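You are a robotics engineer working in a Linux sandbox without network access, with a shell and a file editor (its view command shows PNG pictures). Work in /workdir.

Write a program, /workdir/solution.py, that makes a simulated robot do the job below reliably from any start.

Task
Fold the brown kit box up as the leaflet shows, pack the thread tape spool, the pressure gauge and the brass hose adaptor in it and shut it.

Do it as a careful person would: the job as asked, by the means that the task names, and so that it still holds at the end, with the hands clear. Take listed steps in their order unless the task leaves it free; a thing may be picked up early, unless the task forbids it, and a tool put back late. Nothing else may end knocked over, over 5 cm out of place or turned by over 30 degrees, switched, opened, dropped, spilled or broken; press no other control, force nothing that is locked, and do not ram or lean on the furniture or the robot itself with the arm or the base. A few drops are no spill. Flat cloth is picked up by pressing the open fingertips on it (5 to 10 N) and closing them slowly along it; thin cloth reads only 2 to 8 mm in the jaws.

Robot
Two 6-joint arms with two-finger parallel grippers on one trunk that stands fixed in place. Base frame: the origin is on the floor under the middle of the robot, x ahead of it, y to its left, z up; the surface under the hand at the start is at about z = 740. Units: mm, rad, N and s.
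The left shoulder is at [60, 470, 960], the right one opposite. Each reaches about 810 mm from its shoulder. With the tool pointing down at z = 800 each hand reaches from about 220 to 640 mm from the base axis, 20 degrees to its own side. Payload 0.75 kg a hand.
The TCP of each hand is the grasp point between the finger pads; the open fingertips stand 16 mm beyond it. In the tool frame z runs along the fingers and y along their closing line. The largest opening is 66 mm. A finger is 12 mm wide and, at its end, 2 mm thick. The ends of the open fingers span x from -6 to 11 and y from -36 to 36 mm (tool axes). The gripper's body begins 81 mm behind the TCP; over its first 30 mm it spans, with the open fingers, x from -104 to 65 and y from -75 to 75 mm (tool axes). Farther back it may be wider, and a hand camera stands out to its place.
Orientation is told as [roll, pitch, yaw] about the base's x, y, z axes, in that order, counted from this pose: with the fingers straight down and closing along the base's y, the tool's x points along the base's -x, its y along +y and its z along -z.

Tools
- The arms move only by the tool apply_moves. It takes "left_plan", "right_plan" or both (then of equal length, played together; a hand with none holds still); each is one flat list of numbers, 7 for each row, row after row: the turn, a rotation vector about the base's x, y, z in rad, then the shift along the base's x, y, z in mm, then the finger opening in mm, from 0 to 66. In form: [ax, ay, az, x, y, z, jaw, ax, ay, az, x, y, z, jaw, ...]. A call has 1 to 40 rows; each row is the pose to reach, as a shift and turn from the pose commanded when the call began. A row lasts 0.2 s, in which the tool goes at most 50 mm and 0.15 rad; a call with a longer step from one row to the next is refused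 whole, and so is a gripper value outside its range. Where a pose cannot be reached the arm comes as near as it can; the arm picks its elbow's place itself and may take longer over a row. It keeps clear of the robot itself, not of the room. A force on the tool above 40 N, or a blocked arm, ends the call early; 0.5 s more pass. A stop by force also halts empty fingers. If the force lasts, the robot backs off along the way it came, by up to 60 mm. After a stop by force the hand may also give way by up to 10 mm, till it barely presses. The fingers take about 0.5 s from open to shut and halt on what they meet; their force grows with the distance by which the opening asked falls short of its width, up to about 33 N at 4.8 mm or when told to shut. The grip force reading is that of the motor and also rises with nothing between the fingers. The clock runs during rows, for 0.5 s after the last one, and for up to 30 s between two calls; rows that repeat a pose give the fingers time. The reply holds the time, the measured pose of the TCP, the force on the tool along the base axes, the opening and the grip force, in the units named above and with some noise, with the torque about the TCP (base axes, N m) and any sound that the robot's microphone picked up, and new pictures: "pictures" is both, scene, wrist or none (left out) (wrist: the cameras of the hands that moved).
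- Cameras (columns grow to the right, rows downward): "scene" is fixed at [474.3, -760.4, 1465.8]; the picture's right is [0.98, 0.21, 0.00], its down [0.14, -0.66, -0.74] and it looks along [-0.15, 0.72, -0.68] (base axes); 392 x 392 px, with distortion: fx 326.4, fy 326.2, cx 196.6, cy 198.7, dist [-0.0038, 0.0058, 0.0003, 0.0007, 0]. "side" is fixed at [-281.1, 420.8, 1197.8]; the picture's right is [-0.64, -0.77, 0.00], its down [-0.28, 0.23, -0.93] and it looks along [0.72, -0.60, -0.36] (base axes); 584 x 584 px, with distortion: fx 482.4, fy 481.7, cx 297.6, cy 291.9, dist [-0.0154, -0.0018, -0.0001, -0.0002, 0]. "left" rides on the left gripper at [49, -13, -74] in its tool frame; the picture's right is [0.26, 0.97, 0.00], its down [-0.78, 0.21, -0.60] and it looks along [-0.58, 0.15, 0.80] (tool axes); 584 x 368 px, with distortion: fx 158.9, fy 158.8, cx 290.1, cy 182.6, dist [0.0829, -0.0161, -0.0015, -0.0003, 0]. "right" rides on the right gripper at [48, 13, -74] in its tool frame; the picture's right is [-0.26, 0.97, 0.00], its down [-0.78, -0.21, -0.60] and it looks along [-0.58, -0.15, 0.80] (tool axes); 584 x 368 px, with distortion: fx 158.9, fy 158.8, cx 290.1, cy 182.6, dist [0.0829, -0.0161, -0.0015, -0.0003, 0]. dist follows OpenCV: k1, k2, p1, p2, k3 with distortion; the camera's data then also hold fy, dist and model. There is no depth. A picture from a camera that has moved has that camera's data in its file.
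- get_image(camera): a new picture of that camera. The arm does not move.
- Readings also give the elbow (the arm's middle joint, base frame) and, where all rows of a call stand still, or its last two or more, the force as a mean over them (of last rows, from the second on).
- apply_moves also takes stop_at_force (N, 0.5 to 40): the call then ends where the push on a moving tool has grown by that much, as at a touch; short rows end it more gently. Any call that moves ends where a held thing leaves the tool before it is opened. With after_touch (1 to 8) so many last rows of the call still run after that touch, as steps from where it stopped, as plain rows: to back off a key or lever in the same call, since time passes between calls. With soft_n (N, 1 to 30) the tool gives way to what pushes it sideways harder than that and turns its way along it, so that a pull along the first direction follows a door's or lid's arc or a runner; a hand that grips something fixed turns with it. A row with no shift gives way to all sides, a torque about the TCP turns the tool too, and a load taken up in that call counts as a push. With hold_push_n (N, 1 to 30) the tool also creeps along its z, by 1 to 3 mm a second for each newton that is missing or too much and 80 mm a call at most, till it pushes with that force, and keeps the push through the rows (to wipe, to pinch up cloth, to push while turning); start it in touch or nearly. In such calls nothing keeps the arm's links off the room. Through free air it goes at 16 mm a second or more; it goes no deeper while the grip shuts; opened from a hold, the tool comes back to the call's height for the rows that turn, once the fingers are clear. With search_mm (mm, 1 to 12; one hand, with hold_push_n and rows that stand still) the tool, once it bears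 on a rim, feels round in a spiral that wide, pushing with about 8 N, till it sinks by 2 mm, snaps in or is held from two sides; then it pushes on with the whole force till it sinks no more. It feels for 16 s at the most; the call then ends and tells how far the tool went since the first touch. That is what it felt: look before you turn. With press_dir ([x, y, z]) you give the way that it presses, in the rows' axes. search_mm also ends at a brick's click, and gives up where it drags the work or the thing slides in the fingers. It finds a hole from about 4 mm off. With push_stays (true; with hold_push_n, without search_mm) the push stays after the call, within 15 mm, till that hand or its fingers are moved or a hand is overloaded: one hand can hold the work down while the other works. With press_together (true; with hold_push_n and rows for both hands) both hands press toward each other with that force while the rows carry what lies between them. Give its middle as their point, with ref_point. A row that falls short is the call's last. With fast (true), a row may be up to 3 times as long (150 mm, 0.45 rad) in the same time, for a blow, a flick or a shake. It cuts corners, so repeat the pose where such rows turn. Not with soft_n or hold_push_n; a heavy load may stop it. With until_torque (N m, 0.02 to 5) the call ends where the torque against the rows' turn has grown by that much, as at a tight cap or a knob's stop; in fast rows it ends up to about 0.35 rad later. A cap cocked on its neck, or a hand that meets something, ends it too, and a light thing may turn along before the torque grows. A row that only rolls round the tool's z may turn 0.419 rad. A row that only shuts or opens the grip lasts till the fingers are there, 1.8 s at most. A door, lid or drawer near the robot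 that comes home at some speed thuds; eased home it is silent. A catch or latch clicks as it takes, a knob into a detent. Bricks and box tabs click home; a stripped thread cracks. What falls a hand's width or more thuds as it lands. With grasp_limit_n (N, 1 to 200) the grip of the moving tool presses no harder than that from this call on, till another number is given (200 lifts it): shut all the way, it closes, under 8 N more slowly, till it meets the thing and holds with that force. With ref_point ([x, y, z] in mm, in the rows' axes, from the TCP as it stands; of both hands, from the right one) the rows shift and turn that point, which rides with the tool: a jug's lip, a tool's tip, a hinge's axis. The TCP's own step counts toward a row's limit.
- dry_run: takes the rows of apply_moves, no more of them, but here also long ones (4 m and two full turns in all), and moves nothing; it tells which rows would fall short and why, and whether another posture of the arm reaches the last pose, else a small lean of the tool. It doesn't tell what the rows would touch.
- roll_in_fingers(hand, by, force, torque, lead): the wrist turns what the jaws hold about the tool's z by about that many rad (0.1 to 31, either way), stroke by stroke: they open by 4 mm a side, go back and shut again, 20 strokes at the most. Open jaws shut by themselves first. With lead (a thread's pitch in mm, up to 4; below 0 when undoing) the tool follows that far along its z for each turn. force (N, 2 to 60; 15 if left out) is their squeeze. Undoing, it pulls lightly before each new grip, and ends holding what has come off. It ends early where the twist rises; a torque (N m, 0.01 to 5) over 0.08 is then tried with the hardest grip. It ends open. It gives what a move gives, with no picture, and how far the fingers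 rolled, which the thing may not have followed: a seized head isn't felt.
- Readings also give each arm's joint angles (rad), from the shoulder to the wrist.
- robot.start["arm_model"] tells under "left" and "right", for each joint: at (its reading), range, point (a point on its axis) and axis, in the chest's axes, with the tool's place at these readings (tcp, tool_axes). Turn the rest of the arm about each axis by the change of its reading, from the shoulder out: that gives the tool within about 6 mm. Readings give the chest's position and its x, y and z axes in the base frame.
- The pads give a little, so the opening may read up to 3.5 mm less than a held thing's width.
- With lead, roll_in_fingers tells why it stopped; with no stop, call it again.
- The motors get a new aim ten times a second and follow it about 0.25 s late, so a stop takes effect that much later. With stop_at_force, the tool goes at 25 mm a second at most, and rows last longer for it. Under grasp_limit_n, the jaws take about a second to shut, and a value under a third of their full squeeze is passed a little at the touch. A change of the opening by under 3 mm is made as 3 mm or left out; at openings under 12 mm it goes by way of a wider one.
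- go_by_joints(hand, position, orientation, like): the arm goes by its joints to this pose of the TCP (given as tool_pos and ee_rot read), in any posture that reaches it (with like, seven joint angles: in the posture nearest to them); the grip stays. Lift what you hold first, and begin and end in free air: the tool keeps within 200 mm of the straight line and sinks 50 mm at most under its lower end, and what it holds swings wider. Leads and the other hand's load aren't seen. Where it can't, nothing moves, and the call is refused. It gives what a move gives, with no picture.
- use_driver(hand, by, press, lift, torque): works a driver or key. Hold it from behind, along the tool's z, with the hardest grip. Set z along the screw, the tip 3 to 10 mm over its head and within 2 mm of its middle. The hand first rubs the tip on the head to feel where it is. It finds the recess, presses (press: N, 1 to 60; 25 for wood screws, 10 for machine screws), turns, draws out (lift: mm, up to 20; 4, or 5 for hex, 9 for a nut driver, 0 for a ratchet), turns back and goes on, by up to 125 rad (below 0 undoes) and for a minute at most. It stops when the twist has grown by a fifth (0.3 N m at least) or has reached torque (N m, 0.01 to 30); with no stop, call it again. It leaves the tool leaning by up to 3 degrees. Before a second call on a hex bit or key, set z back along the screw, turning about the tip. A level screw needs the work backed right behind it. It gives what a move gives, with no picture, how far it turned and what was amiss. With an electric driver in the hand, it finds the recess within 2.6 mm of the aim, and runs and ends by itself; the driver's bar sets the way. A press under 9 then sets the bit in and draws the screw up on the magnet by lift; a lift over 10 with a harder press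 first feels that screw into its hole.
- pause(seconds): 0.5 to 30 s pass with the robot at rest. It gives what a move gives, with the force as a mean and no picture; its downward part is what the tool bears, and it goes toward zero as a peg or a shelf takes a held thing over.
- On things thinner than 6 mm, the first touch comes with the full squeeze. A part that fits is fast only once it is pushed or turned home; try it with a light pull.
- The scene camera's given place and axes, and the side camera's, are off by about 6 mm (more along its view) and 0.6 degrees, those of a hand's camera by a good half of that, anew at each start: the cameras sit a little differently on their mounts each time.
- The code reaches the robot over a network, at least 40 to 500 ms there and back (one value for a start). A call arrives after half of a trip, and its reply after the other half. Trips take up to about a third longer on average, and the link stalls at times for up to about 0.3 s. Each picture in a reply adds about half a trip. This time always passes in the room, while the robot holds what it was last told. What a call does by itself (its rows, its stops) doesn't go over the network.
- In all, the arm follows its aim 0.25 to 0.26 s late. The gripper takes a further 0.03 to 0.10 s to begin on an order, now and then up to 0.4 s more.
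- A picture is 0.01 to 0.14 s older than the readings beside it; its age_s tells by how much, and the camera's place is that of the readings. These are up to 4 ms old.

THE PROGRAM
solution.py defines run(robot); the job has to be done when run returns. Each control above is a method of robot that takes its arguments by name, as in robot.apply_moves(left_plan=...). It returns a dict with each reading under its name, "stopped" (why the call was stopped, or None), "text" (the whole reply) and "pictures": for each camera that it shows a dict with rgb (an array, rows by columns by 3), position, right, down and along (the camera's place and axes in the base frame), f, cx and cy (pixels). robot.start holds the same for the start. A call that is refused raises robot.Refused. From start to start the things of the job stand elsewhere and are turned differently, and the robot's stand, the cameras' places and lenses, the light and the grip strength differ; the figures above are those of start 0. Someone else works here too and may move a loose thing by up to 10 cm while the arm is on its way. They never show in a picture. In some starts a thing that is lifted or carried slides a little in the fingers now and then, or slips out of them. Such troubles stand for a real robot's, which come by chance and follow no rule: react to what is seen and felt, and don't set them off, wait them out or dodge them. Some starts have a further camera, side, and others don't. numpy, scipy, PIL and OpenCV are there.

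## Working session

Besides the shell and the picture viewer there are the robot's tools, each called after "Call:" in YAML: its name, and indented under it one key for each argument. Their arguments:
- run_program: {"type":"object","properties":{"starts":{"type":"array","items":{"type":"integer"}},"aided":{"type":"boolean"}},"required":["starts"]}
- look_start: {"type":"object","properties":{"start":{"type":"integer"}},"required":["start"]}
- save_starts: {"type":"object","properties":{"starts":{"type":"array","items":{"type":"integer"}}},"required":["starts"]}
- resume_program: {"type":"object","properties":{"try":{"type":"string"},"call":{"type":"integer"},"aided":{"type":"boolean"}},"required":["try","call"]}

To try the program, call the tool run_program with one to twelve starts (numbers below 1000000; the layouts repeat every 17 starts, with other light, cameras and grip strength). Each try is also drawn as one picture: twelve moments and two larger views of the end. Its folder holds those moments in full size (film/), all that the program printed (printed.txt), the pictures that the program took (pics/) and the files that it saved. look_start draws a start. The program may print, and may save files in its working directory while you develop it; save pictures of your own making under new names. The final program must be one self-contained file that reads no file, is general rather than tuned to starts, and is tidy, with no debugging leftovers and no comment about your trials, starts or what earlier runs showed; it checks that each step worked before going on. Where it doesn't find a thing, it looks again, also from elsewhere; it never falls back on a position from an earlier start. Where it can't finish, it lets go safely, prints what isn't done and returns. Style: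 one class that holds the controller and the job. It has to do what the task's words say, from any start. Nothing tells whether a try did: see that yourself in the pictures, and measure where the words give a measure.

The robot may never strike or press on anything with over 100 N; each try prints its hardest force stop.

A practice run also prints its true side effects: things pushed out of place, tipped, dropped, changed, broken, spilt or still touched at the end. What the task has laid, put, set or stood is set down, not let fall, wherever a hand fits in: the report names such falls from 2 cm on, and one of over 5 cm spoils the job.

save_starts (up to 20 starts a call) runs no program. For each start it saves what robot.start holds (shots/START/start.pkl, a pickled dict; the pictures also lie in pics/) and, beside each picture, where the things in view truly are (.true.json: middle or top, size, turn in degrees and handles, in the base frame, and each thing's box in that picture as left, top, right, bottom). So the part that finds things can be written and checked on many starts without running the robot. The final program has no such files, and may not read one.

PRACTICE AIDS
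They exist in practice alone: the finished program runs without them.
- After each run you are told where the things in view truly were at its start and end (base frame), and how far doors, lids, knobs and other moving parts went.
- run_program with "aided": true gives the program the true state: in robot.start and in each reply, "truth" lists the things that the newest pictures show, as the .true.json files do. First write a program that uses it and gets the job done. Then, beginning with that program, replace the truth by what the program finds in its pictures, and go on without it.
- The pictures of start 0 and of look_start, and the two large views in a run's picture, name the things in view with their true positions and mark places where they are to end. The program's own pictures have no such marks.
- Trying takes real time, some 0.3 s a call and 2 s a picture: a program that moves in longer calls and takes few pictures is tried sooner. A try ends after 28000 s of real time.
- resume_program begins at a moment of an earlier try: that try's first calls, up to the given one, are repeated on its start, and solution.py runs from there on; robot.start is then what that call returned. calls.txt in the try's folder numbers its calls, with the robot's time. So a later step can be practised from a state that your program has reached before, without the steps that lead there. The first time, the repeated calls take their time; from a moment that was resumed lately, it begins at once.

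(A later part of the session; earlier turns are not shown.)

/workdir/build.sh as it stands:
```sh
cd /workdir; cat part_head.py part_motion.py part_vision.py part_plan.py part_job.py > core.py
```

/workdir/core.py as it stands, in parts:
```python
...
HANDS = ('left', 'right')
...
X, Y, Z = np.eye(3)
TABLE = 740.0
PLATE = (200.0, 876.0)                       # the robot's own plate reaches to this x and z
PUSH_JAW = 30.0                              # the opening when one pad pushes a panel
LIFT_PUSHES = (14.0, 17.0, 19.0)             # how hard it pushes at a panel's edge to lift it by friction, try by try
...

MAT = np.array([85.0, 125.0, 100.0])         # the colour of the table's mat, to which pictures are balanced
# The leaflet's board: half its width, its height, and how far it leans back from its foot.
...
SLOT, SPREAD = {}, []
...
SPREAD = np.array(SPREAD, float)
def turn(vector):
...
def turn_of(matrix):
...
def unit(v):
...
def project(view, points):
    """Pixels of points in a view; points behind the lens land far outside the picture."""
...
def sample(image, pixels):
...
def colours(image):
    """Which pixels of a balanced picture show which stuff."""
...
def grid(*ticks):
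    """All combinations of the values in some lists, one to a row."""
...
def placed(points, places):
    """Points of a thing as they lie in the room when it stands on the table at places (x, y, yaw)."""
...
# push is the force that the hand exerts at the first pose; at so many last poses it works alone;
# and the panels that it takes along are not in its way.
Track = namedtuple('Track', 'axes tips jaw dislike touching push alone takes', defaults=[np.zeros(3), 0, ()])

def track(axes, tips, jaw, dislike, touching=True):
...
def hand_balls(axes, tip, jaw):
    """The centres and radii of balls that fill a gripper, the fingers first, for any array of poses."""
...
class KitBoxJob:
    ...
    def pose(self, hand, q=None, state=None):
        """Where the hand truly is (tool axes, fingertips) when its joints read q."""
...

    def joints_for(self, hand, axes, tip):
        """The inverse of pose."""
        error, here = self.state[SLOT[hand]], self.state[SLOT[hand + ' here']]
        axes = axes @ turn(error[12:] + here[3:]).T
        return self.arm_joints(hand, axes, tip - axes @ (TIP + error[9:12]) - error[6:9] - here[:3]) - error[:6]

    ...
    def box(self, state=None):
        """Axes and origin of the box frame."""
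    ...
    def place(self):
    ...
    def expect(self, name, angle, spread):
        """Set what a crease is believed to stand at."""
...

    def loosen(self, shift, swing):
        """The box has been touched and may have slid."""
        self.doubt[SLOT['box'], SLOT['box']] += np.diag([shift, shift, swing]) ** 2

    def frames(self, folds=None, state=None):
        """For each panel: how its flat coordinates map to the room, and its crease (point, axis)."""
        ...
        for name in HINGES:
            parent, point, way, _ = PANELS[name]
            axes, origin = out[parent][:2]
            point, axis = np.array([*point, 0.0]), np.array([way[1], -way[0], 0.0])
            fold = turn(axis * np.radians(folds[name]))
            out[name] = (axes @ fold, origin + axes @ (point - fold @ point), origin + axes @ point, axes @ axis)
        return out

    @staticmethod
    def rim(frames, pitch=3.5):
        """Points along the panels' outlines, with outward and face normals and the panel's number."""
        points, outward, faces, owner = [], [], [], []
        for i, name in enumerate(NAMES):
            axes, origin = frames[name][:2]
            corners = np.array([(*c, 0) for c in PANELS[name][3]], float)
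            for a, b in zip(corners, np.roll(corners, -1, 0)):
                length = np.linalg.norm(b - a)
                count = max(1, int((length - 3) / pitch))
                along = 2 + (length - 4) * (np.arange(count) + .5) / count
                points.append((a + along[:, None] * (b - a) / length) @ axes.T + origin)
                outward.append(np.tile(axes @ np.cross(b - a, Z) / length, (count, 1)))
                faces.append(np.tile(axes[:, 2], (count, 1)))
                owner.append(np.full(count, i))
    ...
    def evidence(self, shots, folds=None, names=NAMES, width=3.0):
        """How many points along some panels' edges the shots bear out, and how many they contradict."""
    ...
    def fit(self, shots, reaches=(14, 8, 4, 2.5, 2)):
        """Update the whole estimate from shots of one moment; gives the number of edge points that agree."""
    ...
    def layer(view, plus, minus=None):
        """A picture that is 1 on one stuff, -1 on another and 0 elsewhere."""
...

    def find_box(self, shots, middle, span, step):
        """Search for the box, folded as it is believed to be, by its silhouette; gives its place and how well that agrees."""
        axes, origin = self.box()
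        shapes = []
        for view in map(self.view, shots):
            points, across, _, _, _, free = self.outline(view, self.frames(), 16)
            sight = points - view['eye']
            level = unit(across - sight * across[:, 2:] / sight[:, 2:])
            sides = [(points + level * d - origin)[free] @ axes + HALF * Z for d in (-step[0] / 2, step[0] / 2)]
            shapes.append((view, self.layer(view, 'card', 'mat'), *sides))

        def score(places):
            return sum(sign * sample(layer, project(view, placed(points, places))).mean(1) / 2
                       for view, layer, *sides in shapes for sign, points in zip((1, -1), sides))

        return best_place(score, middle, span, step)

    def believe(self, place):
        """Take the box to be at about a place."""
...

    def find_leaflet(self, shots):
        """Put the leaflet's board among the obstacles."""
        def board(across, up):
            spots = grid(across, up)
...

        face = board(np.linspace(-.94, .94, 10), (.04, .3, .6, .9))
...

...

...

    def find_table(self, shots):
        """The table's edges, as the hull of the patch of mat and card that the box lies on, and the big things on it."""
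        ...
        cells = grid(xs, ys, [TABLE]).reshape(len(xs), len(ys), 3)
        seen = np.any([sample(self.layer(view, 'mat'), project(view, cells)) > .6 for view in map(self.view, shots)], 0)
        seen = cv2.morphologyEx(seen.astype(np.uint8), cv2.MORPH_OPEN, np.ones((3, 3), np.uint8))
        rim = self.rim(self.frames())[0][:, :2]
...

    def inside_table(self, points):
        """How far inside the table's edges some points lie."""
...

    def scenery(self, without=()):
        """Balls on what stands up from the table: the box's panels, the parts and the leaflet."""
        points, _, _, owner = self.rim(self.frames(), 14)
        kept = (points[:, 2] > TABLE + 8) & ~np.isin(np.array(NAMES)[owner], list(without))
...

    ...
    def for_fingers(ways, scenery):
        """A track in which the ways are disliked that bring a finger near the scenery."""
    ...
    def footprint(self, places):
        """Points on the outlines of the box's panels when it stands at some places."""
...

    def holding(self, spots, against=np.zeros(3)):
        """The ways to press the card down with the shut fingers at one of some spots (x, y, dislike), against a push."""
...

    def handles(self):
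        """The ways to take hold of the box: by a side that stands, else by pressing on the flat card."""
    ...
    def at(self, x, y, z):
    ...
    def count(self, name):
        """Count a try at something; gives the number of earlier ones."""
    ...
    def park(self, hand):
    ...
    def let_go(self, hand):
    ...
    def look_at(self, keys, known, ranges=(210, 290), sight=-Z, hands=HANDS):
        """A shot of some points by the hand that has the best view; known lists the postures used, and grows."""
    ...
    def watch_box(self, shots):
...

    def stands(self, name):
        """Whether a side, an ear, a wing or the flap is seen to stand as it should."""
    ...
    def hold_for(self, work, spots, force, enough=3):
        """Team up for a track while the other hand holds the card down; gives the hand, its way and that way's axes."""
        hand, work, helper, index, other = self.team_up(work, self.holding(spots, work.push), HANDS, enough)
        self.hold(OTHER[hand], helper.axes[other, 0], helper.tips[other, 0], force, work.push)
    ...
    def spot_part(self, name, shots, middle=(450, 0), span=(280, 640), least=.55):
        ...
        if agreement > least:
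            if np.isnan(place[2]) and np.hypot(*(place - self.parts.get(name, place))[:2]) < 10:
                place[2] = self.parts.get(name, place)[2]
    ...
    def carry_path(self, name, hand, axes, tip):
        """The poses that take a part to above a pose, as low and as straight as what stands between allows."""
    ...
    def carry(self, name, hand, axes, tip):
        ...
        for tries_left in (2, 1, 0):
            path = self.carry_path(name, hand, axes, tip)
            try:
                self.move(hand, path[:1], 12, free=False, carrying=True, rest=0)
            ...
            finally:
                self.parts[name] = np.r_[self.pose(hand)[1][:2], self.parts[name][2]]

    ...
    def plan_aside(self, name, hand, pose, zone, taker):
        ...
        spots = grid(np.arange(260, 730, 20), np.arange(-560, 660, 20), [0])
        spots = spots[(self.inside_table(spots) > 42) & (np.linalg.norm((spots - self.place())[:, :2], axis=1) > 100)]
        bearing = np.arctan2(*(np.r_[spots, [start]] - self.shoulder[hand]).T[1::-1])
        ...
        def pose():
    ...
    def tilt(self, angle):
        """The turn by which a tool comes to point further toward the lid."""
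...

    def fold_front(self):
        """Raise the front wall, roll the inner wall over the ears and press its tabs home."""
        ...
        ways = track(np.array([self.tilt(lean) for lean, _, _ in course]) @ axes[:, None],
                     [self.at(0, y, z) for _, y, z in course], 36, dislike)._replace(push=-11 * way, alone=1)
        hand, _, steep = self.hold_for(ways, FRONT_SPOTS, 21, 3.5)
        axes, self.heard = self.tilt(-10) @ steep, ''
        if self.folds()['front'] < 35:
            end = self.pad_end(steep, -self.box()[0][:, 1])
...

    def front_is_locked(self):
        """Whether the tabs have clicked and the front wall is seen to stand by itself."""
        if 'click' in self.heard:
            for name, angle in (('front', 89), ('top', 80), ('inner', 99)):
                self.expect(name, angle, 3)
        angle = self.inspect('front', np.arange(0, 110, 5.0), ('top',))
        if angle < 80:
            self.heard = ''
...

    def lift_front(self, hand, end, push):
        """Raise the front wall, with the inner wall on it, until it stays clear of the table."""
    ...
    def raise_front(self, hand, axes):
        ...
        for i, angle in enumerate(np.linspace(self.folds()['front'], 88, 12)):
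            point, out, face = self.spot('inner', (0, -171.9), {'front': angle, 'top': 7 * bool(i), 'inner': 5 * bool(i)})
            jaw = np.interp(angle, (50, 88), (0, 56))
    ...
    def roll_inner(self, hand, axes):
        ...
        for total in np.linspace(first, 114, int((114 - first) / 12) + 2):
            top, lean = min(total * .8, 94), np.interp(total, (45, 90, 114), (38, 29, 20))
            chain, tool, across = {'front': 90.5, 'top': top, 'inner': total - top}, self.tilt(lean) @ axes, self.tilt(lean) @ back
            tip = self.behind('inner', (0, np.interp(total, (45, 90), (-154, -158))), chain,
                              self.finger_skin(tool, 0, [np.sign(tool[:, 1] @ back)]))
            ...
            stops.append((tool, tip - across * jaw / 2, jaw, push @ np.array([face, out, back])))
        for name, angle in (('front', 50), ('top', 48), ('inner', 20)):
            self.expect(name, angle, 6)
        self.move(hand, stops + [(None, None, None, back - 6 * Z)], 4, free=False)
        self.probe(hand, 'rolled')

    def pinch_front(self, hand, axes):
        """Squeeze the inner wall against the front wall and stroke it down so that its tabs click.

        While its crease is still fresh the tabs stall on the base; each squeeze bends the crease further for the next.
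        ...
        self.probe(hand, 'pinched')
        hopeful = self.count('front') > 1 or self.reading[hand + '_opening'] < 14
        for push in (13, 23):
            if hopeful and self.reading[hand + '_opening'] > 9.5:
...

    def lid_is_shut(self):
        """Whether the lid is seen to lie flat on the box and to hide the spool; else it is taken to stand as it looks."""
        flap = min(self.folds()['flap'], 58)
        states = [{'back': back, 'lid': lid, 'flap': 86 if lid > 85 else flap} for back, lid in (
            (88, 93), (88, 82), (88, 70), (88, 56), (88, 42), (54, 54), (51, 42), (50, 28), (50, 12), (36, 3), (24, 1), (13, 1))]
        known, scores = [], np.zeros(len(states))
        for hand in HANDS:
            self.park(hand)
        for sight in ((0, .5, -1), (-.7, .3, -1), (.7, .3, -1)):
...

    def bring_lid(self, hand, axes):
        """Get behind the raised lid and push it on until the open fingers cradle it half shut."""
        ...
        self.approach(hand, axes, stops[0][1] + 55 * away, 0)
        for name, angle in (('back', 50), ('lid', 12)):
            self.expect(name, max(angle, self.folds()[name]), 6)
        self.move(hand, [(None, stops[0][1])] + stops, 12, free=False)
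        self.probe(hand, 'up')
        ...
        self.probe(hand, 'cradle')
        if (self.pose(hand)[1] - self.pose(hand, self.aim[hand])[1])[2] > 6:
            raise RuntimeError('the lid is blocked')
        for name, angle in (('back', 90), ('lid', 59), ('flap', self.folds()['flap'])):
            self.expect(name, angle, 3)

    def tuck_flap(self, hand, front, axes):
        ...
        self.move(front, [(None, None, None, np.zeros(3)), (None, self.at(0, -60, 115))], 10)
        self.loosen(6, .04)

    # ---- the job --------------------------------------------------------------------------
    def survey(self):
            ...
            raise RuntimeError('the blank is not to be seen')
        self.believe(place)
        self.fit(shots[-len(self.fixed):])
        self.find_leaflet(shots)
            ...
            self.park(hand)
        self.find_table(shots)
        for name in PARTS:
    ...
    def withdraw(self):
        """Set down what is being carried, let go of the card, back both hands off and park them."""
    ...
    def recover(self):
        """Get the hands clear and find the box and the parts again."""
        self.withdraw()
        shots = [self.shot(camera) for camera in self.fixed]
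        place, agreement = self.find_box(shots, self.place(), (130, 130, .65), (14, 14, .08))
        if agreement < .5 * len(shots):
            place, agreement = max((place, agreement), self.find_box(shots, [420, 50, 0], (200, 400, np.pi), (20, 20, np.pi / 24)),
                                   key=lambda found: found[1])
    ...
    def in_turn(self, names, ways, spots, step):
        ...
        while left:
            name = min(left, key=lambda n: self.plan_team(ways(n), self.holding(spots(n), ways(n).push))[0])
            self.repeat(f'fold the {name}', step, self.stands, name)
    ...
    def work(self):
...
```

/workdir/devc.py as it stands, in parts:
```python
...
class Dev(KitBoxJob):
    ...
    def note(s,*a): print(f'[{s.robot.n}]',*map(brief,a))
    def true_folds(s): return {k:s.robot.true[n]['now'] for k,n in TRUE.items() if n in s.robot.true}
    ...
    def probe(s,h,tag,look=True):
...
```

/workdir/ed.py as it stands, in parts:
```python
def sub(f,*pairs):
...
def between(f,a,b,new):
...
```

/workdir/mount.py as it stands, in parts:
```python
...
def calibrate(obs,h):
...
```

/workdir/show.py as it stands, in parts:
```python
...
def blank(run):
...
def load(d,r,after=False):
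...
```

View /workdir/v/a.png

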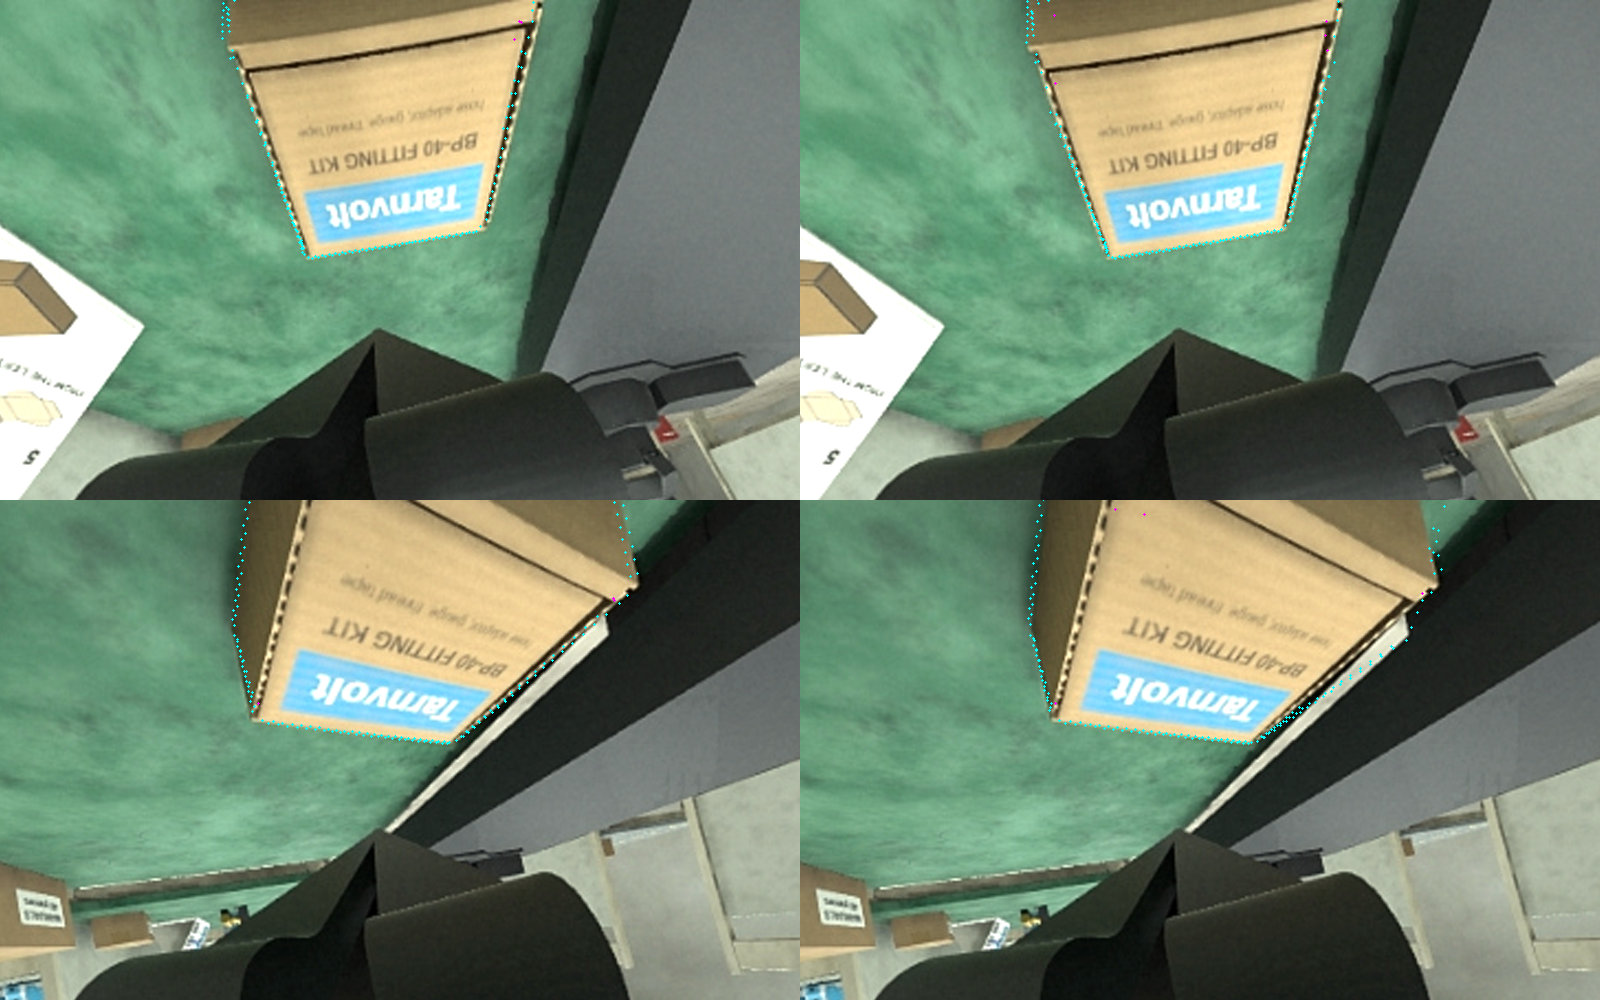

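```bash
cd /workdir; cat ed.py; cat > e10.py <<'E'
from ed import *
# table outline
sub('vision','''        seen = np.any([sample(self.layer(view, 'mat'), project(view, cells)) > .6 for view in map(self.view, shots)], 0)
''','''        seen = np.any([np.all([sample(self.layer(view, 'mat'), project(view, cells - depth * Z)) > .6 for depth in (0, SLAB)], 0)
                       for view in map(self.view, shots)], 0)
''')
sub('head','''TABLE = 740.0
''','''TABLE = 740.0
SLAB = 35.0                                  # the table top's thickness: its edge has the colour of the mat
''')
sub('job','spots[(self.inside_table(spots) > 42)','spots[(self.inside_table(spots) > 45)')
# flip
sub('vision','''    def find_leaflet(self, shots):''','''    def calibrate(self, shots, place):
        """Estimate the errors of cameras and arms afresh on the blank, taken to lie at about a place.

        Gives how many of its edge points the hands' shots deny for each that they bear out.
        """
        self.state, self.doubt, self.looked_from = np.zeros(len(SPREAD)), np.diag(SPREAD ** 2), {}
        self.believe(place)
        self.fit([shot for shot in shots if shot['camera'] in self.fixed][-len(self.fixed):])
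        votes = np.array([1.0, 0])
        for shot in shots:
            if shot['camera'] in HANDS:
                self.fit([shot], (30, 18, 10, 5, 2.5, 2))
                votes += self.evidence([shot])
        self.note('tour', votes, self.place())
        return votes[1] / votes[0]

    def find_leaflet(self, shots):''')
between('job','''        self.believe(place)
        self.fit(shots[-len(self.fixed):])''','''        self.find_table(shots)''','''        self.calibrate(shots, place)
        self.find_leaflet(shots)
        known = []
        for hand in HANDS:
            for _ in range(3):
                shots.append(self.look_at(self.footprint(self.place()), known, (230, 330, 450), hands=[hand]))
            self.park(hand)
        end_for_end = np.r_[self.at(0, PANELS['flap'][3][1][1] + PANELS['inner'][3][0][1], 0)[:2], place[2] + np.pi]
        if self.calibrate(shots, min((place, end_for_end), key=lambda guess: self.calibrate(shots, guess))) > .4:
            raise RuntimeError('the blank is not clearly to be seen')
''')
sub('job','''        self.withdraw()
        shots = [self.shot(camera) for camera in self.fixed]
''','''        self.withdraw()
        if not self.done:
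            return
        shots = [self.shot(camera) for camera in self.fixed]
''')
# gauge yaw
sub('job','''np.hypot(*(place - self.parts.get(name, place))[:2]) < 10:''','''np.hypot(*(place - self.parts.get(name, place))[:2]) < 25:''')
sub('job','''            path = self.carry_path(name, hand, axes, tip)
''','''            path, before = self.carry_path(name, hand, axes, tip), self.pose(hand)[0]
''')
sub('job','''self.parts[name] = np.r_[self.pose(hand)[1][:2], self.parts[name][2]]''','''self.parts[name] = np.r_[self.pose(hand)[1][:2], self.parts[name][2] + turn_of(self.pose(hand)[0] @ before.T)[2]]''')
# holder clear of the inner wall
sub('plan','''    def scenery(self, without=()):
        """Balls on what stands up from the table: the box's panels, the parts and the leaflet."""
        points, _, _, owner = self.rim(self.frames(), 14)''','''    def scenery(self, without=(), folds=None):
        """Balls on what stands up from the table: the box's panels, the parts and the leaflet."""
        points, _, _, owner = self.rim(self.frames(folds), 14)''')
between('plan','''    def holding(self''','''    def handles(self''','''    def holding(self, spots, work=None):
        """The ways to press the card down with the shut fingers at one of some spots (x, y, dislike), as help for a track."""
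        against, stages = (np.zeros(3), ()) if work is None else (work.push, work.stages)
        usable = STANCES[:, 2] % 60 == 0
        pairs = grid(range(len(spots)), np.flatnonzero(usable)).astype(int)
        spots = np.array(spots, float)[pairs[:, 0]]
        tips = placed(spots * [1, 1, 0], self.place())[:, None] + np.array([[3], [62]]) * Z
        axes, card = self.box()[0] @ STANCE_AXES[pairs[:, 1]], self.scenery([*PARTS, 'leaflet']) + [0, 0, 0, 3]
        centres, radii = hand_balls(axes, tips[:, 0], 0)
        palm = 2 * len(FINGER_BALLS)
        room = np.minimum(self.gap(centres[:, palm:], radii[palm:], card), (centres[..., 2] - radii)[:, palm:].min(1) - TABLE)
        for folds in stages:
            room = np.minimum(room, self.gap(centres, radii, self.scenery({*NAMES, *PARTS, 'leaflet'} - set(folds), folds)) + 4)
        dislike = spots[:, 2] + (STANCES[pairs[:, 1], 1] / 60) ** 2 + np.where(room < 9, np.inf, (np.maximum(22 - room, 0) / 9) ** 2)
        return self.for_fingers(track(axes, tips, 0, dislike)._replace(push=-BRACE * against - 18 * Z), card)

''')
sub('head','''# and the panels that it takes along are not in its way.
Track = namedtuple('Track', 'axes tips jaw dislike touching push alone takes', defaults=[np.zeros(3), 0, ()])''','''# the panels that it takes along are not in its way; and stages are folds that the card goes through.
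Track = namedtuple('Track', 'axes tips jaw dislike touching push alone takes stages', defaults=[np.zeros(3), 0, (), ()])''')
sub('job','self.holding(spots, work.push)','self.holding(spots, work)')
sub('job','self.holding(spots(n), ways(n).push)','self.holding(spots(n), ways(n))')
sub('job','''36, dislike)._replace(push=-11 * way, alone=1)
''','''36, dislike)._replace(
            push=-11 * way, alone=1, stages=[self.front_chain(total) for total in (20, 40, 60, 85, 114)])
''')
sub('job','''    def fold_front(self):''','''    @staticmethod
    def front_chain(total):
        """How the two creases above the upright front wall share a turn."""
        top = min(total * .8, 94)
        return {'front': 90.5, 'top': top, 'inner': total - top}

    def fold_front(self):''')
sub('job','''            top, lean = min(total * .8, 94), np.interp(total, (45, 90, 114), (38, 29, 20))
            chain, tool, across = {'front': 90.5, 'top': top, 'inner': total - top}, self.tilt(lean) @ axes, self.tilt(lean) @ back
''','''            chain, lean = self.front_chain(total), self.tilt(np.interp(total, (45, 90, 114), (38, 29, 20)))
            tool, across = lean @ axes, lean @ back
''')
sub('job','''        self.probe(hand, 'rolled')
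''','''        self.probe(hand, 'rolled')
        if self.shortfall(hand)[2] > 6:
            self.mishaps[self.holder].append(self.aim[self.holder])
            raise RuntimeError('the inner wall is blocked')
''')
sub('job','''if (self.pose(hand)[1] - self.pose(hand, self.aim[hand])[1])[2] > 6:''','''if self.shortfall(hand)[2] > 6:''')
sub('motion','''    def joints_for(self''','''    def shortfall(self, hand):
        """How far the fingertips are from where they are meant to be."""
        return self.pose(hand)[1] - self.pose(hand, self.aim[hand])[1]

    def joints_for(self''')
sub('job',"if self.folds()['front'] < 35:","if self.folds()['top'] + self.folds()['inner'] < 50:")
sub('job',"{'front': angle, 'top': 7 * bool(i), 'inner': 5 * bool(i)}","{'front': angle, 'top': self.folds()['top'] + 7 * bool(i), 'inner': 5 * bool(i)}")
E
python3 t11.py 062 | head -40
```

```text
def sub(f,*pairs):
    p=f'/workdir/part_{f}.py'; s=open(p).read()
    for a,b in zip(pairs[::2],pairs[1::2]):
        assert s.count(a)==1,(s.count(a),a)
        s=s.replace(a,b)
    open(p,'w').write(s)
def between(f,a,b,new):
    p=f'/workdir/part_{f}.py'; s=open(p).read(); assert s.count(a)==1,(s.count(a),a); i=s.index(a); j=s.index(b,i) if b else len(s)
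    open(p,'w').write(s[:i]+new+s[j:])
062_start20 
    roll z27 j42 98/20; stra z21 j32 98/43; pinc z20 j20 98/63; insp z193 j0 58/33;
    roll z26 j43 79/46; stra z21 j33 84/58; pinc z23 j17 87/77; insp z216 j0 58/42;
    roll z25 j41 69/60; stra z20 j32 76/69; pinc z24 j15 79/90; ease z20 j15 79/90; ease z20 j14 79/92; push z20 j15 79/92; push z13 j16 79/92; push z0 j19 79/92; insp z218 j0 58/56;
    roll z23 j43 64/67; stra z20 j32 64/80; pinc z21 j8 78/103; CLICK push z18 j9 81/100; insp z219 j0 81/100;
062_start21 
    roll z29 j43 98/14; stra z19 j33 98/41; pinc z19 j19 93/68; insp z216 j0 58/36;
    roll z24 j43 78/45; stra z20 j34 82/59; pinc z21 j15 82/88; insp z206 j0 58/49;
    roll z24 j43 68/60; stra z20 j32 71/74; pinc z22 j8 71/109; CLICK push z11 j9 80/100; insp z212 j0 80/100;
062_start22 
    roll z29 j43 98/16; stra z23 j34 98/39; pinc z23 j18 96/64; insp z201 j0 58/35;
    roll z26 j43 79/43; stra z21 j33 84/58; pinc z23 j17 87/77; insp z202 j0 58/43;
    roll z25 j41 74/55; stra z20 j35 77/65; pinc z22 j12 71/103; ease z19 j8 71/110; CLICK push z12 j9 81/100; insp z205 j0 81/100;
062_start24 
062_start27 
    roll z49 j42 23/-6; stra z55 j34 28/-1; pinc z31 j0 20/2; push z-1 j0 17/2; push z-2 j0 17/2; push z-2 j0 17/2; insp z216 j0 16/-0;
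    roll z21 j43 17/3; stra z16 j34 17/0; pinc z17 j0 17/0; push z1 j0 17/0; push z-0 j0 17/0; push z-0 j0 17/0; insp z216 j0 17/0; insp z222 j0 17/1;
    roll z21 j43 24/3; stra z19 j34 20/1; pinc z33 j2 10/-3; push z29 j2 10/-3; push z27 j2 10/-3; push z24 j3 14/-3; insp z219 j0 19/1;
    roll z21 j43 24/1; stra z18 j33 21/1; pinc z32 j3 16/1; push z26 j4 16/1; push z24 j4 16/1; push z24 j5 18/1; insp z220 j0 19/1;
    roll z21 j43 24/3; stra z18 j34 21/3; pinc z29 j8 18/3; push z24 j3 15/-1; push z24 j4 15/-1; push z23 j4 15/-1;
062_start28 
    roll z26 j42 99/20; stra z21 j33 99/41; pinc z22 j19 95/66; insp z217 j0 58/34;
    roll z27 j44 73/52; stra z22 j34 80/59; pinc z24 j14 80/87; insp z218 j0 58/47;
    roll z24 j43 71/56; stra z20 j34 71/71; pinc z19 j8 71/108; CLICK push z7 j9 82/98; insp z216 j0 82/98;
062_start29 
    roll z29 j42 98/16; stra z24 j33 98/36; pinc z24 j18 98/64; insp z208 j0 58/34;
    roll z28 j43 74/49; stra z22 j34 81/58; pinc z20 j18 89/74; insp z220 j0 58/41;
    roll z25 j43 73/55; stra z20 j35 81/62; pinc z23 j13 74/98; ease z19 j8 70/110; CLICK push z6 j9 83/98; insp z211 j0 83/98;
062_start32 
    roll z29 j43 98/16; stra z23 j32 98/40; pinc z23 j19 96/64; insp z215 j0 58/34;
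    roll z25 j42 82/45; stra z20 j32 87/57; pinc z22 j17 84/81; insp z213 j0 58/44;
    roll z26 j42 73/52; stra z20 j32 76/69; pinc z22 j12 71/109; ease z20 j8 71/109; CLICK push z18 j9 81/100; insp z218 j0 81/100;
```

```bash
cd /workdir; cat >> e10.py <<'E'
# states by silhouette
sub('vision','''    def loosen(self''','''    def assume(self, folds, spread):
        for name, angle in folds.items():
            self.expect(name, angle, spread)

    def loosen(self''')
sub('vision','''    def find_box(self''','''    def covers(self, shot, states):
        """For each of some states of the creases, by how many pixels the card outweighs the mat within the box's silhouette."""
        view, out = self.view(shot), []
        stuff = colours(view['image'])
        for folds in states:
            points, _, _, owner = self.rim(self.frames(folds), 8)
            pixels, mask = project(view, points), np.zeros(stuff['mat'].shape, np.uint8)
            for i in set(owner[pixels[:, 0] > -999]):
                cv2.fillPoly(mask, [(pixels[(owner == i) & (pixels[:, 0] > -999)] * 8).astype(np.int32)], 1, shift=3)
            out.append(int(stuff['card'][mask > 0].sum()) - int(stuff['mat'][mask > 0].sum()))
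        return np.array(out)

    def likeliest(self, shot, states, scores):
        """Add to the scores of some states of the creases what a shot says, and assume the best; gives the new scores."""
        for _ in range(2):
            state, doubt = self.state.copy(), self.doubt.copy()
            self.fit([shot], (10, 5, 2.5))
            total = scores + self.covers(shot, states)
            self.state, self.doubt = state, doubt
            self.assume(states[total.argmax()], 4)
        return total - total[0]

    def find_box(self''')
sub('job','''    def stands(self''','''    def recognise(self, states, favour, span):
        """Look at the box, within a span of its y, from both ends; gives whether it is in the first of some states.

        That state is favoured by so many pixels. The creases are left as they are seen.
        """
        self.let_go(self.holder or 'left')
        known, scores = [], np.eye(len(states))[0] * favour
        for sight in ((1, 0, -1), (-1, 0, -1)):
            corners = np.array([self.at(*corner) for corner in grid((-80, 80), span, (0, 80))])
            shot = self.look_at(corners, known, (260, 330), unit(self.box()[0] @ sight))
            self.loosen(4, .03)
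            scores = self.likeliest(shot, states, scores)
            self.note('state', states[scores.argmax()], np.sort(scores)[:-4:-1], {k: self.true_folds().get(k) for k in states[0]})
            self.watch_box([shot])
        return scores.argmax() == 0

    def stands(self''')
between('job','''    def front_is_locked(self):''','''    def lift_front(''','''    def front_is_locked(self):
        """Whether the front wall is seen to stand by itself with the inner wall down behind it, as a click lets one hope."""
        if 'click' in self.heard:
            self.assume(FRONT_STATES[0], 3)
        return self.recognise(FRONT_STATES, 200 if 'click' in self.heard else -400, (-150, 60))

''')
between('job','''    def lid_is_shut(self):''','''    def bring_lid(''','''    def lid_is_shut(self):
        """Whether the lid is seen to lie flat on the box."""
        for hand in HANDS:
            self.park(hand)
        flap = min(self.folds()['flap'], 58)
        return self.recognise([{'back': back, 'lid': lid, 'flap': 85 if lid > 80 else flap} for back, lid in LID_STATES], 60, (-70, 130))

''')
sub('head','''MAT = np.array''','''# How the front wall's and the lid's creases may be found to stand after a try, first as they should.
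FRONT_STATES = [{'front': front, 'top': top, 'inner': inner} for top, inner, fronts in (
    (80, 99, [89]), (58, 45, (42, 50, 58)), (45, 12, (42, 50)), (18, 0, range(8, 60, 8)), (0, 0, range(0, 50, 8))) for front in fronts]
LID_STATES = ((88, 94), (88, 81), (88, 70), (88, 56), (88, 42), (54, 54), (51, 42), (50, 28), (50, 12), (36, 3), (24, 1), (13, 1))

MAT = np.array''')
sub('job','''        for name, angle in (('front', 50), ('top', 48), ('inner', 20)):
            self.expect(name, angle, 6)
''','''        self.assume({'front': 50, 'top': 48, 'inner': 20}, 6)
''')
sub('job','''        for name, angle in (('back', 90), ('lid', 59), ('flap', self.folds()['flap'])):
            self.expect(name, angle, 3)
''','''        self.assume({'back': 90, 'lid': 59, 'flap': self.folds()['flap']}, 3)
''')
sub('job','''        for name, angle in (('back', 50), ('lid', 12)):
            self.expect(name, max(angle, self.folds()[name]), 6)
''','''        self.assume({'back': max(50, self.folds()['back']), 'lid': max(12, self.folds()['lid'])}, 6)
''')
sub('job','''        self.loosen(6, .04)
''','''        self.assume({'back': 88, 'lid': 94}, 3)
        self.loosen(6, .04)
''')
sub('job','''        hopeful = self.count('front') > 1 or self.reading[hand + '_opening'] < 14
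''','''        opening = self.reading[hand + '_opening']
        hopeful = (self.count('front') > 1 or opening < 14) and opening > 5
''')
E
python3 e10.py && sh build.sh; cat > t26.py <<'E'
from show import *
import glob,re
for run in sorted(glob.glob('runs/05[2-9]_*')+glob.glob('runs/062*')):
    run=run[5:]
    try: recs=pickle.load(open(f'runs/{run}/fits.pkl','rb')); d=blank(run)
    except Exception: continue
    txt=open(f'runs/{run}/out.txt').read()
    for n in map(int,re.findall(r'\[(\d+)\] lid ',txt)):
        rs=[r for r in recs if r['n']==n and r['kind']=='fit']
        if not rs or len(rs[0]['state'])!=len(SPREAD): continue
        sh=load(d,rs[0]); states=[{'back': back, 'lid': lid, 'flap': 85 if lid > 80 else 55} for back, lid in LID_STATES]
        d.assume(states[0],3); sc=d.likeliest(sh[0],states,np.zeros(12)); B=d.box()[0]
        print(run,n,[rs[0]['folds'].get(k) for k in('back','lid')],(d.pose(sh[0]['camera'],sh[0]['q'][sh[0]['camera']])[0][:,2]@B).round(1),sc[1:].astype(int))
E
python3 t26.py
```

```text
058_start0 372 [6.3, -2.6] [-0.3 -0.  -0.9] [ -150 -1781 -2489 -2530  1081  2366  4086  5748  7809  9173 10747]
058_start0 373 [6.3, -2.6] [-0.1  0.5 -0.9] [ -13 -183 -364 -486 3261 4505 3119 2058 2894 4050 5096]
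058_start0 400 [6.1, -2.5] [-0.3 -0.  -0.9] [ -148 -1890 -2651 -2684  1027  2409  4268  6153  8279  9623 11172]
058_start0 401 [6.1, -2.5] [-0.1  0.5 -0.9] [ -19 -213 -596 -694 3943 4979 2494 1452 2824 4334 5677]
058_start0 428 [8.6, -2.1] [-0.3 -0.  -0.9] [ -144 -1817 -2525 -2566  1024  2321  4150  5989  8465  9907 11473]
058_start0 429 [8.6, -2.1] [-0.1  0.5 -0.9] [ -20 -200 -582 -763 4012 5390 3304 2160 3522 5072 6424]
058_start0 444 [3.1, 0.1] [-0.6  0.1 -0.8] [ 431 2275 3828 3645 2978 4924 6327 7184 7842 8001 8037]
058_start0 455 [3.0, -0.3] [-0.7  0.3 -0.6] [ -496 -2747 -2483  -947 -4793 -5389 -5575 -5845 -5917 -6983 -7749]
058_start0 458 [3.0, -0.3] [ 0.3 -0.1 -0.9] [  -283  -2324  -3276  -3298  -3004  -3380  -7333 -11051 -14723 -14750 -13991]
058_start0 496 [3.0, -0.3] [-0.7  0.3 -0.6] [  -404  -2350  -2403  -1907  -6910  -7924  -9002  -9512 -11942 -14159 -13067]
058_start0 499 [3.0, -0.3] [ 0.3 -0.1 -0.9] [  -278  -2255  -3145  -3124  -2781  -3177  -6577  -9735 -14264 -14939 -14471]
058_start0 528 [3.0, -0.3] [-0.7  0.3 -0.6] [  -393  -2056  -2171  -1605  -6460  -7368  -8062  -8326 -10448 -13069 -13403]
058_start0 531 [3.0, -0.3] [ 0.3 -0.1 -0.9] [  -287  -2384  -3392  -3377  -2895  -3142  -6471  -9578 -13935 -14621 -14145]
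058_start13 453 [6.8, -2.3] [-0.   0.3 -0.9] [ -14 -624 -716 -914 3022 4749 5485 4765 5484 6179 6824]
058_start13 454 [6.8, -2.3] [ 0.5  0.3 -0.8] [ -221  -895 -1057 -1138  1036  2085  3102  3596  3934  4043  4964]
058_start13 479 [6.0, -2.3] [-0.   0.3 -0.9] [  -30  -726  -760 -1085  2877  5667  6870  4369  4492  5931  7514]
058_start13 480 [6.0, -2.3] [ 0.6  0.  -0.8] [ -492 -2504 -3985 -3630   241  3134  5992  8221 10517 11301 12373]
058_start13 514 [87.7, 95.3] [-0.   0.3 -0.9] [  -21  -820  -474  -842 -4222 -6347 -7666 -8770 -8177 -7256 -6440]
058_start13 515 [87.7, 95.3] [ 0.5  0.3 -0.8] [ -243  -860  -710  -900 -5039 -6691 -7370 -7487 -6938 -6453 -5816]
058_start16 479 [7.8, -2.0] [-0.5  0.5 -0.6] [   1   57    6  924 1685 1667 1595 1525 1781 2160 2889]
058_start16 480 [7.8, -2.0] [ 0.7  0.1 -0.6] [ -518 -2738 -2280  -552  1278  1780  2044  2815  3963  5377  8398]
058_start16 507 [10.7, -0.2] [-0.5  0.6 -0.7] [   3   48  209 1281 2041 2022 1934 1880 2212 2502 3069]
058_start16 508 [10.7, -0.2] [ 0.8  0.1 -0.6] [ -490 -2551 -2016  -453  1470  2143  2610  3510  5003  6654  9661]
058_start16 521 [10.5, -0.3] [-0.5  0.5 -0.6] [   2   65   15 1049 2187 2253 2244 2211 2514 2813 3556]
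058_start16 522 [10.5, -0.3] [ 0.7  0.1 -0.6] [ -509 -2596 -2060  -449  1381  2028  2506  3409  4923  6555  9549]
058_start16 535 [10.4, -0.4] [-0.6  0.5 -0.6] [   6   73   10  982 2262 2295 2281 2265 2550 2908 3654]
058_start16 536 [10.4, -0.4] [ 0.7  0.1 -0.6] [ -512 -2678 -2154  -466  1401  2073  2616  3536  5099  6790  9831]
058_start16 549 [10.4, -0.4] [-0.6  0.5 -0.6] [   3   63   12  929 2332 2373 2373 2340 2683 3003 3761]
058_start16 550 [10.4, -0.4] [ 0.7  0.1 -0.6] [ -498 -2525 -1953  -400  1485  2135  2679  3560  4941  6618  9582]
058_start16 563 [10.4, -0.4] [-0.6  0.5 -0.6] [   2   64   21  915 2304 2365 2326 2300 2648 3014 3757]
058_start16 564 [10.4, -0.4] [ 0.7  0.1 -0.6] [ -491 -2551 -1966  -398  1510  2126  2655  3538  4932  6526  9518]
058_start2 374 [8.0, -2.2] [-0.4  0.3 -0.9] [ -16 -855 -148 -160 1841 2901 3079 2352 3329 4564 5664]
058_start2 375 [8.0, -2.2] [ 0.6 -0.  -0.8] [ -461 -2712 -3708 -3449   212  2001  5458  8620 12237 13284 14906]
058_start2 411 [87.7, 95.3] [-0.5  0.4 -0.8] [   55  -270  -146  -238 -3743 -5053 -6017 -6838 -7741 -7646 -7167]
058_start2 412 [87.7, 95.3] [ 0.5 -0.1 -0.9] [  -358  -2472  -3219  -2850  -2098  -3937  -7546 -10970 -15671 -16445 -15911]
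058_start6 487 [6.9, -2.4] [-0.5  0.6 -0.6] [ -635 -1273  -822  -462   509   738   887   973  1316  1676  1928]
058_start6 488 [6.9, -2.4] [ 0.5  0.1 -0.9] [ -319 -2083 -3542 -3390   692  4476  7684 10251 11244 11587 12222]
058_start6 523 [59.8, 55.8] [-0.5  0.6 -0.6] [ -616 -1462  -953  2622  4718  4111  3814  3515  2985  2544  1722]
058_start6 526 [51.4, 53.7] [ 0.5  0.1 -0.9] [ -363 -2265 -3323 -2684  1935  -927 -3812 -6084 -8278 -8949 -8972]
058_start6 533 [51.4, 53.7] [-0.5  0.6 -0.6] [ -629 -1442  -900  2540  5451  4862  4330  3931  3493  3070  2227]
058_start6 534 [51.4, 53.7] [ 0.5  0.1 -0.9] [ -304 -2008 -3447 -3303  1993 -1070 -4295 -6823 -9220 -9918 -9841]
058_start6 541 [51.4, 53.7] [-0.5  0.6 -0.6] [ -630 -1440  -767  2676  5456  4850  4328  3935  3527  3124  2264]
058_start6 542 [51.4, 53.7] [ 0.5  0.1 -0.9] [  -297  -1940  -3399  -3431   2045   -990  -4366  -7150  -9751 -10331 -10148]
058_start6 549 [51.4, 53.7] [-0.5  0.6 -0.6] [ -637 -1399  -612  2741  5191  4642  4170  3828  3280  2961  2197]
058_start6 550 [51.4, 53.7] [ 0.5  0.1 -0.9] [  -300  -1948  -3422  -3536   2051  -1028  -4445  -7199  -9846 -10450 -10280]
058_start6 557 [51.4, 53.7] [-0.5  0.6 -0.6] [ -651 -1423  -621  2774  5249  4630  4116  3763  3338  3012  2203]
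058_start6 558 [51.4, 53.7] [ 0.5  0.1 -0.9] [  -297  -1967  -3400  -3423   2012   -899  -4276  -6981  -9593 -10222 -10055]
058_start9 404 [6.7, -2.6] [-0.3  0.4 -0.9] [ -355 -1031 -1105  -723  1804  3368  1740   -71   222  1527  3018]
058_start9 405 [6.7, -2.6] [ 0.5  0.3 -0.8] [ -213  -870 -1012  -858  1574  1847   885   -28   360  2384  4473]
058_start9 425 [6.4, -2.5] [-0.3  0.4 -0.9] [ -317 -1003 -1124  -779  1524  2901  1025  -824  -480   856  2440]
058_start9 426 [6.4, -2.5] [ 0.5  0.3 -0.8] [ -217  -865 -1027  -861   859   651  -727 -1827 -1645   476  2584]
058_start9 462 [58.8, 56.1] [-0.3  0.4 -0.9] [ -112  -836 -1305  -944  1598  -593 -2451 -3612 -3475 -2636 -1573]
058_start9 465 [58.5, 56.1] [ 0.5  0.4 -0.8] [ -205  -828  -931  -587  1733  -283 -2319 -4203 -5899 -5155 -3799]
059_start1 409 [87.7, 95.3] [ 0.1  0.3 -0.9] [  -18  -753  -478  -997 -4290 -6429 -7933 -9129 -8407 -7321 -6363]
059_start1 410 [87.7, 95.3] [-0.6  0.5 -0.6] [  -24    -5   -41 -1839 -3843 -4257 -4575 -4826 -5228 -5116 -4570]
059_start15 479 [13.1, -2.0] [ 0.   0.2 -1. ] [  -19  -945  -637    74  2135  5293  7970 10579 10190 11308 12501]
059_start15 487 [13.1, -2.0] [ 0.   0.2 -1. ] [  -14  -865  -582    64  2130  5218  7870 10451  9968 10999 12208]
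059_start15 495 [13.1, -2.0] [ 0.   0.2 -1. ] [  -10  -818  -479   202  2122  5029  7664 10427  9762 10763 11990]
059_start15 503 [13.1, -2.0] [ 0.   0.2 -1. ] [  -20  -889  -547   127  2112  5107  7808 10513  9983 11007 12249]
059_start15 513 [13.1, -2.0] [ 0.1  0.2 -1. ] [   -2  -795  -421   228  2173  5165  7843 10646  9956 10975 12208]
059_start15 523 [13.1, -2.0] [ 0.   0.2 -1. ] [  -14  -825  -440   252  2168  5041  7687 10457  9790 10806 12030]
059_start5 554 [48.8, 43.2] [-0.1  0.5 -0.9] [  -60  -317  -822 -1219  4857  6854  4330  3070  3257  3880  4255]
059_start5 555 [48.8, 43.2] [-0.8  0.2 -0.6] [ -575 -2798 -3993 -2903  5551  7351  6161  4834  1144 -1218 -2765]
059_start5 571 [48.2, 42.9] [-0.1  0.5 -0.9] [  -71  -326  -824 -1187  4481  6502  4147  2943  3109  3702  4107]
059_start5 572 [48.2, 42.9] [-0.7  0.3 -0.6] [ -522 -3158 -3223 -1590  4228  5634  5491  4867  2641   273 -1145]
059_start5 590 [49.5, 43.4] [-0.1  0.5 -0.9] [ -65 -248 -608 -797 5902 7985 5677 4746 4269 4882 5524]
059_start5 591 [49.5, 43.4] [-0.7  0.3 -0.6] [ -508 -2984 -2991 -1480  4136  5416  5160  4607  2647   414 -1005]
059_start5 609 [49.8, 43.3] [ 0.1  0.3 -0.9] [ -139 -1207  -793  -959  3350  5095  3013  1225   906  1557  2341]
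059_start5 610 [49.8, 43.3] [-0.5 -0.  -0.9] [ -341 -2611 -3562 -3189  1752  4307   917 -2555 -7344 -8397 -8218]
059_start5 628 [49.8, 43.3] [ 0.1  0.3 -0.9] [ -152 -1467  -843 -1019  3361  5293  3145  1207   838  1540  2336]
059_start5 629 [49.8, 43.3] [-0.5 -0.  -0.9] [ -182 -1724 -2352 -2487  1175  3622  1471  -744 -4842 -6405 -6715]
059_start5 647 [49.8, 43.1] [-0.   0.2 -1. ] [  -94 -1840 -1803 -1099  2249  5779  2541  -485 -1696  -954   -65]
059_start5 649 [49.8, 43.1] [-0.5 -0.  -0.9] [ -189 -1766 -2370 -2448  1090  3724  1890  -130 -3914 -5399 -5774]
059_start7 538 [0.1, -0.1] [-0.   0.5 -0.9] [ -17 -223 -606 -799 3167 4205 1653  473 1767 3280 4664]
059_start7 539 [0.1, -0.1] [-0.5 -0.  -0.9] [ -461 -2691 -3745 -3514   385  2186  5440  8388 10099 10375 11415]
059_start7 568 [0.2, -0.3] [-0.   0.5 -0.9] [  -9 -242 -633 -736 3177 4001 1512  403 1677 3183 4551]
059_start7 569 [0.2, -0.3] [-0.6 -0.1 -0.8] [ -515 -2601 -3969 -3971  -410  1221  3707  6081  7924  8541 10000]
059_start7 598 [0.2, -0.2] [-0.   0.5 -0.9] [ -27 -257 -680 -762 3264 4049 1484  329 1636 3163 4585]
059_start7 599 [0.2, -0.2] [-0.6 -0.  -0.8] [ -516 -2593 -3966 -3906  -347  1330  3898  6226  8033  8659 10137]
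059_start7 628 [0.0, -0.0] [-0.   0.5 -0.9] [ -17 -256 -646 -727 3293 4290 1785  603 1843 3379 4750]
059_start7 629 [0.0, -0.0] [-0.6 -0.  -0.8] [ -494 -2495 -3922 -3973  -511  1157  3592  5847  7662  8302  9743]
059_start7 658 [0.1, -0.2] [-0.   0.5 -0.9] [ -37 -281 -689 -797 3319 4180 1559  367 1642 3200 4645]
059_start7 659 [0.1, -0.2] [-0.6 -0.  -0.8] [ -496 -2515 -3956 -3980  -404  1382  4043  6383  8141  8784 10130]
059_start7 688 [0.1, -0.2] [-0.   0.5 -0.9] [ -36 -295 -699 -834 3349 4386 1754  523 1764 3360 4786]
059_start7 689 [0.1, -0.2] [-0.6 -0.  -0.8] [ -501 -2508 -3937 -3936  -393  1391  4027  6318  8079  8722 10091]
059_start7 718 [0.1, -0.1] [-0.   0.5 -0.9] [ -38 -286 -712 -781 3407 4213 1573  372 1653 3249 4675]
059_start7 719 [0.1, -0.1] [-0.6 -0.  -0.8] [ -492 -2471 -3886 -3887  -357  1468  4105  6360  8036  8650  9968]
059_start8 551 [87.7, 94.6] [ 0.1  0.3 -0.9] [   -70   -985   -638   -809  -5295  -9001 -12037 -15078 -14870 -13151 -11448]
059_start8 552 [87.7, 94.6] [-0.4  0.6 -0.6] [ -574 -1004 -1406 -3518 -4450 -4550 -4559 -4531 -4434 -4079 -3644]
062_start20 585 [87.7, 95.2] [ 0.2  0.3 -0.9] [   -28  -1497   -783  -1015  -4711  -7382  -9155 -10637  -9726  -8514  -7256]
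062_start20 587 [87.7, 95.2] [-0.  -0.2 -1. ] [    -4  -1389  -2513  -3223  -3157  -3442  -8356 -12694 -18546 -18835 -17707]
062_start22 501 [87.7, 94.2] [-0.1  0.5 -0.9] [ -126  -466  -921 -1482 -4072 -4208 -3967 -3711 -3304 -3059 -2849]
062_start22 502 [87.7, 94.2] [-0.5  0.6 -0.6] [  -76  -603 -1233 -3477 -4614 -4767 -4925 -4968 -4755 -4480 -4076]
062_start22 527 [87.7, 94.8] [-0.1  0.5 -0.9] [  -55  -377  -878 -1305 -4175 -4421 -4245 -3963 -3527 -3258 -3030]
062_start22 528 [87.7, 94.8] [-0.5  0.6 -0.6] [  -29  -159  -882 -3383 -4517 -4693 -4796 -4847 -4660 -4439 -4065]
062_start22 553 [87.7, 95.1] [-0.1  0.5 -0.9] [  -73  -402  -910 -1428 -4207 -4401 -4184 -3920 -3486 -3229 -2982]
062_start22 554 [87.7, 95.1] [-0.5  0.6 -0.6] [  -56  -402 -1052 -3442 -4646 -4779 -4858 -4918 -4692 -4401 -3985]
062_start22 581 [87.7, 95.0] [-0.1  0.5 -0.9] [  -67  -383  -849 -1356 -4102 -4288 -4076 -3809 -3398 -3137 -2909]
062_start22 582 [87.7, 95.0] [-0.5  0.6 -0.6] [  -34  -366  -869 -3199 -4434 -4624 -4770 -4823 -4630 -4384 -3991]
062_start22 607 [87.7, 94.9] [ 0.1  0.3 -0.9] [   -48  -1000   -583   -745  -5399  -9086 -12186 -15261 -15155 -13434 -11665]
062_start22 608 [87.7, 94.9] [-0.5  0.6 -0.6] [   13    20  -748 -2659 -3774 -3923 -4012 -4085 -4134 -4078 -3693]
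062_start28 473 [87.7, 95.0] [ 0.   0.5 -0.9] [ -150  -471  -872 -1398 -4127 -4393 -4426 -4201 -3794 -3532 -3227]
062_start28 474 [87.7, 95.0] [-0.1  0.3 -0.9] [  -98  -996  -417  -637 -4138 -6415 -8183 -9725 -9482 -8484 -7486]
062_start29 479 [87.7, 95.3] [-0.1  0.5 -0.9] [  -20  -312  -671 -1012 -3809 -4126 -3986 -3732 -3307 -3061 -2826]
062_start29 480 [87.7, 95.3] [-0.5  0.6 -0.7] [    4    56  -395 -1759 -3246 -3730 -4094 -4301 -4257 -4093 -3747]
062_start29 481 [87.7, 95.3] [ 0.6  0.1 -0.8] [  -554  -2384  -3926  -3816  -2841  -5406  -7297  -8640 -10677 -11714 -12263]
062_start32 406 [87.7, 95.1] [-0.   0.2 -1. ] [    -9  -1226  -1359  -1063  -3489  -7654 -10880 -14584 -16029 -14826 -13259]
062_start32 407 [87.7, 95.1] [-0.4  0.6 -0.6] [    3    12  -872 -2524 -3289 -3414 -3509 -3568 -3551 -3454 -3266]
```

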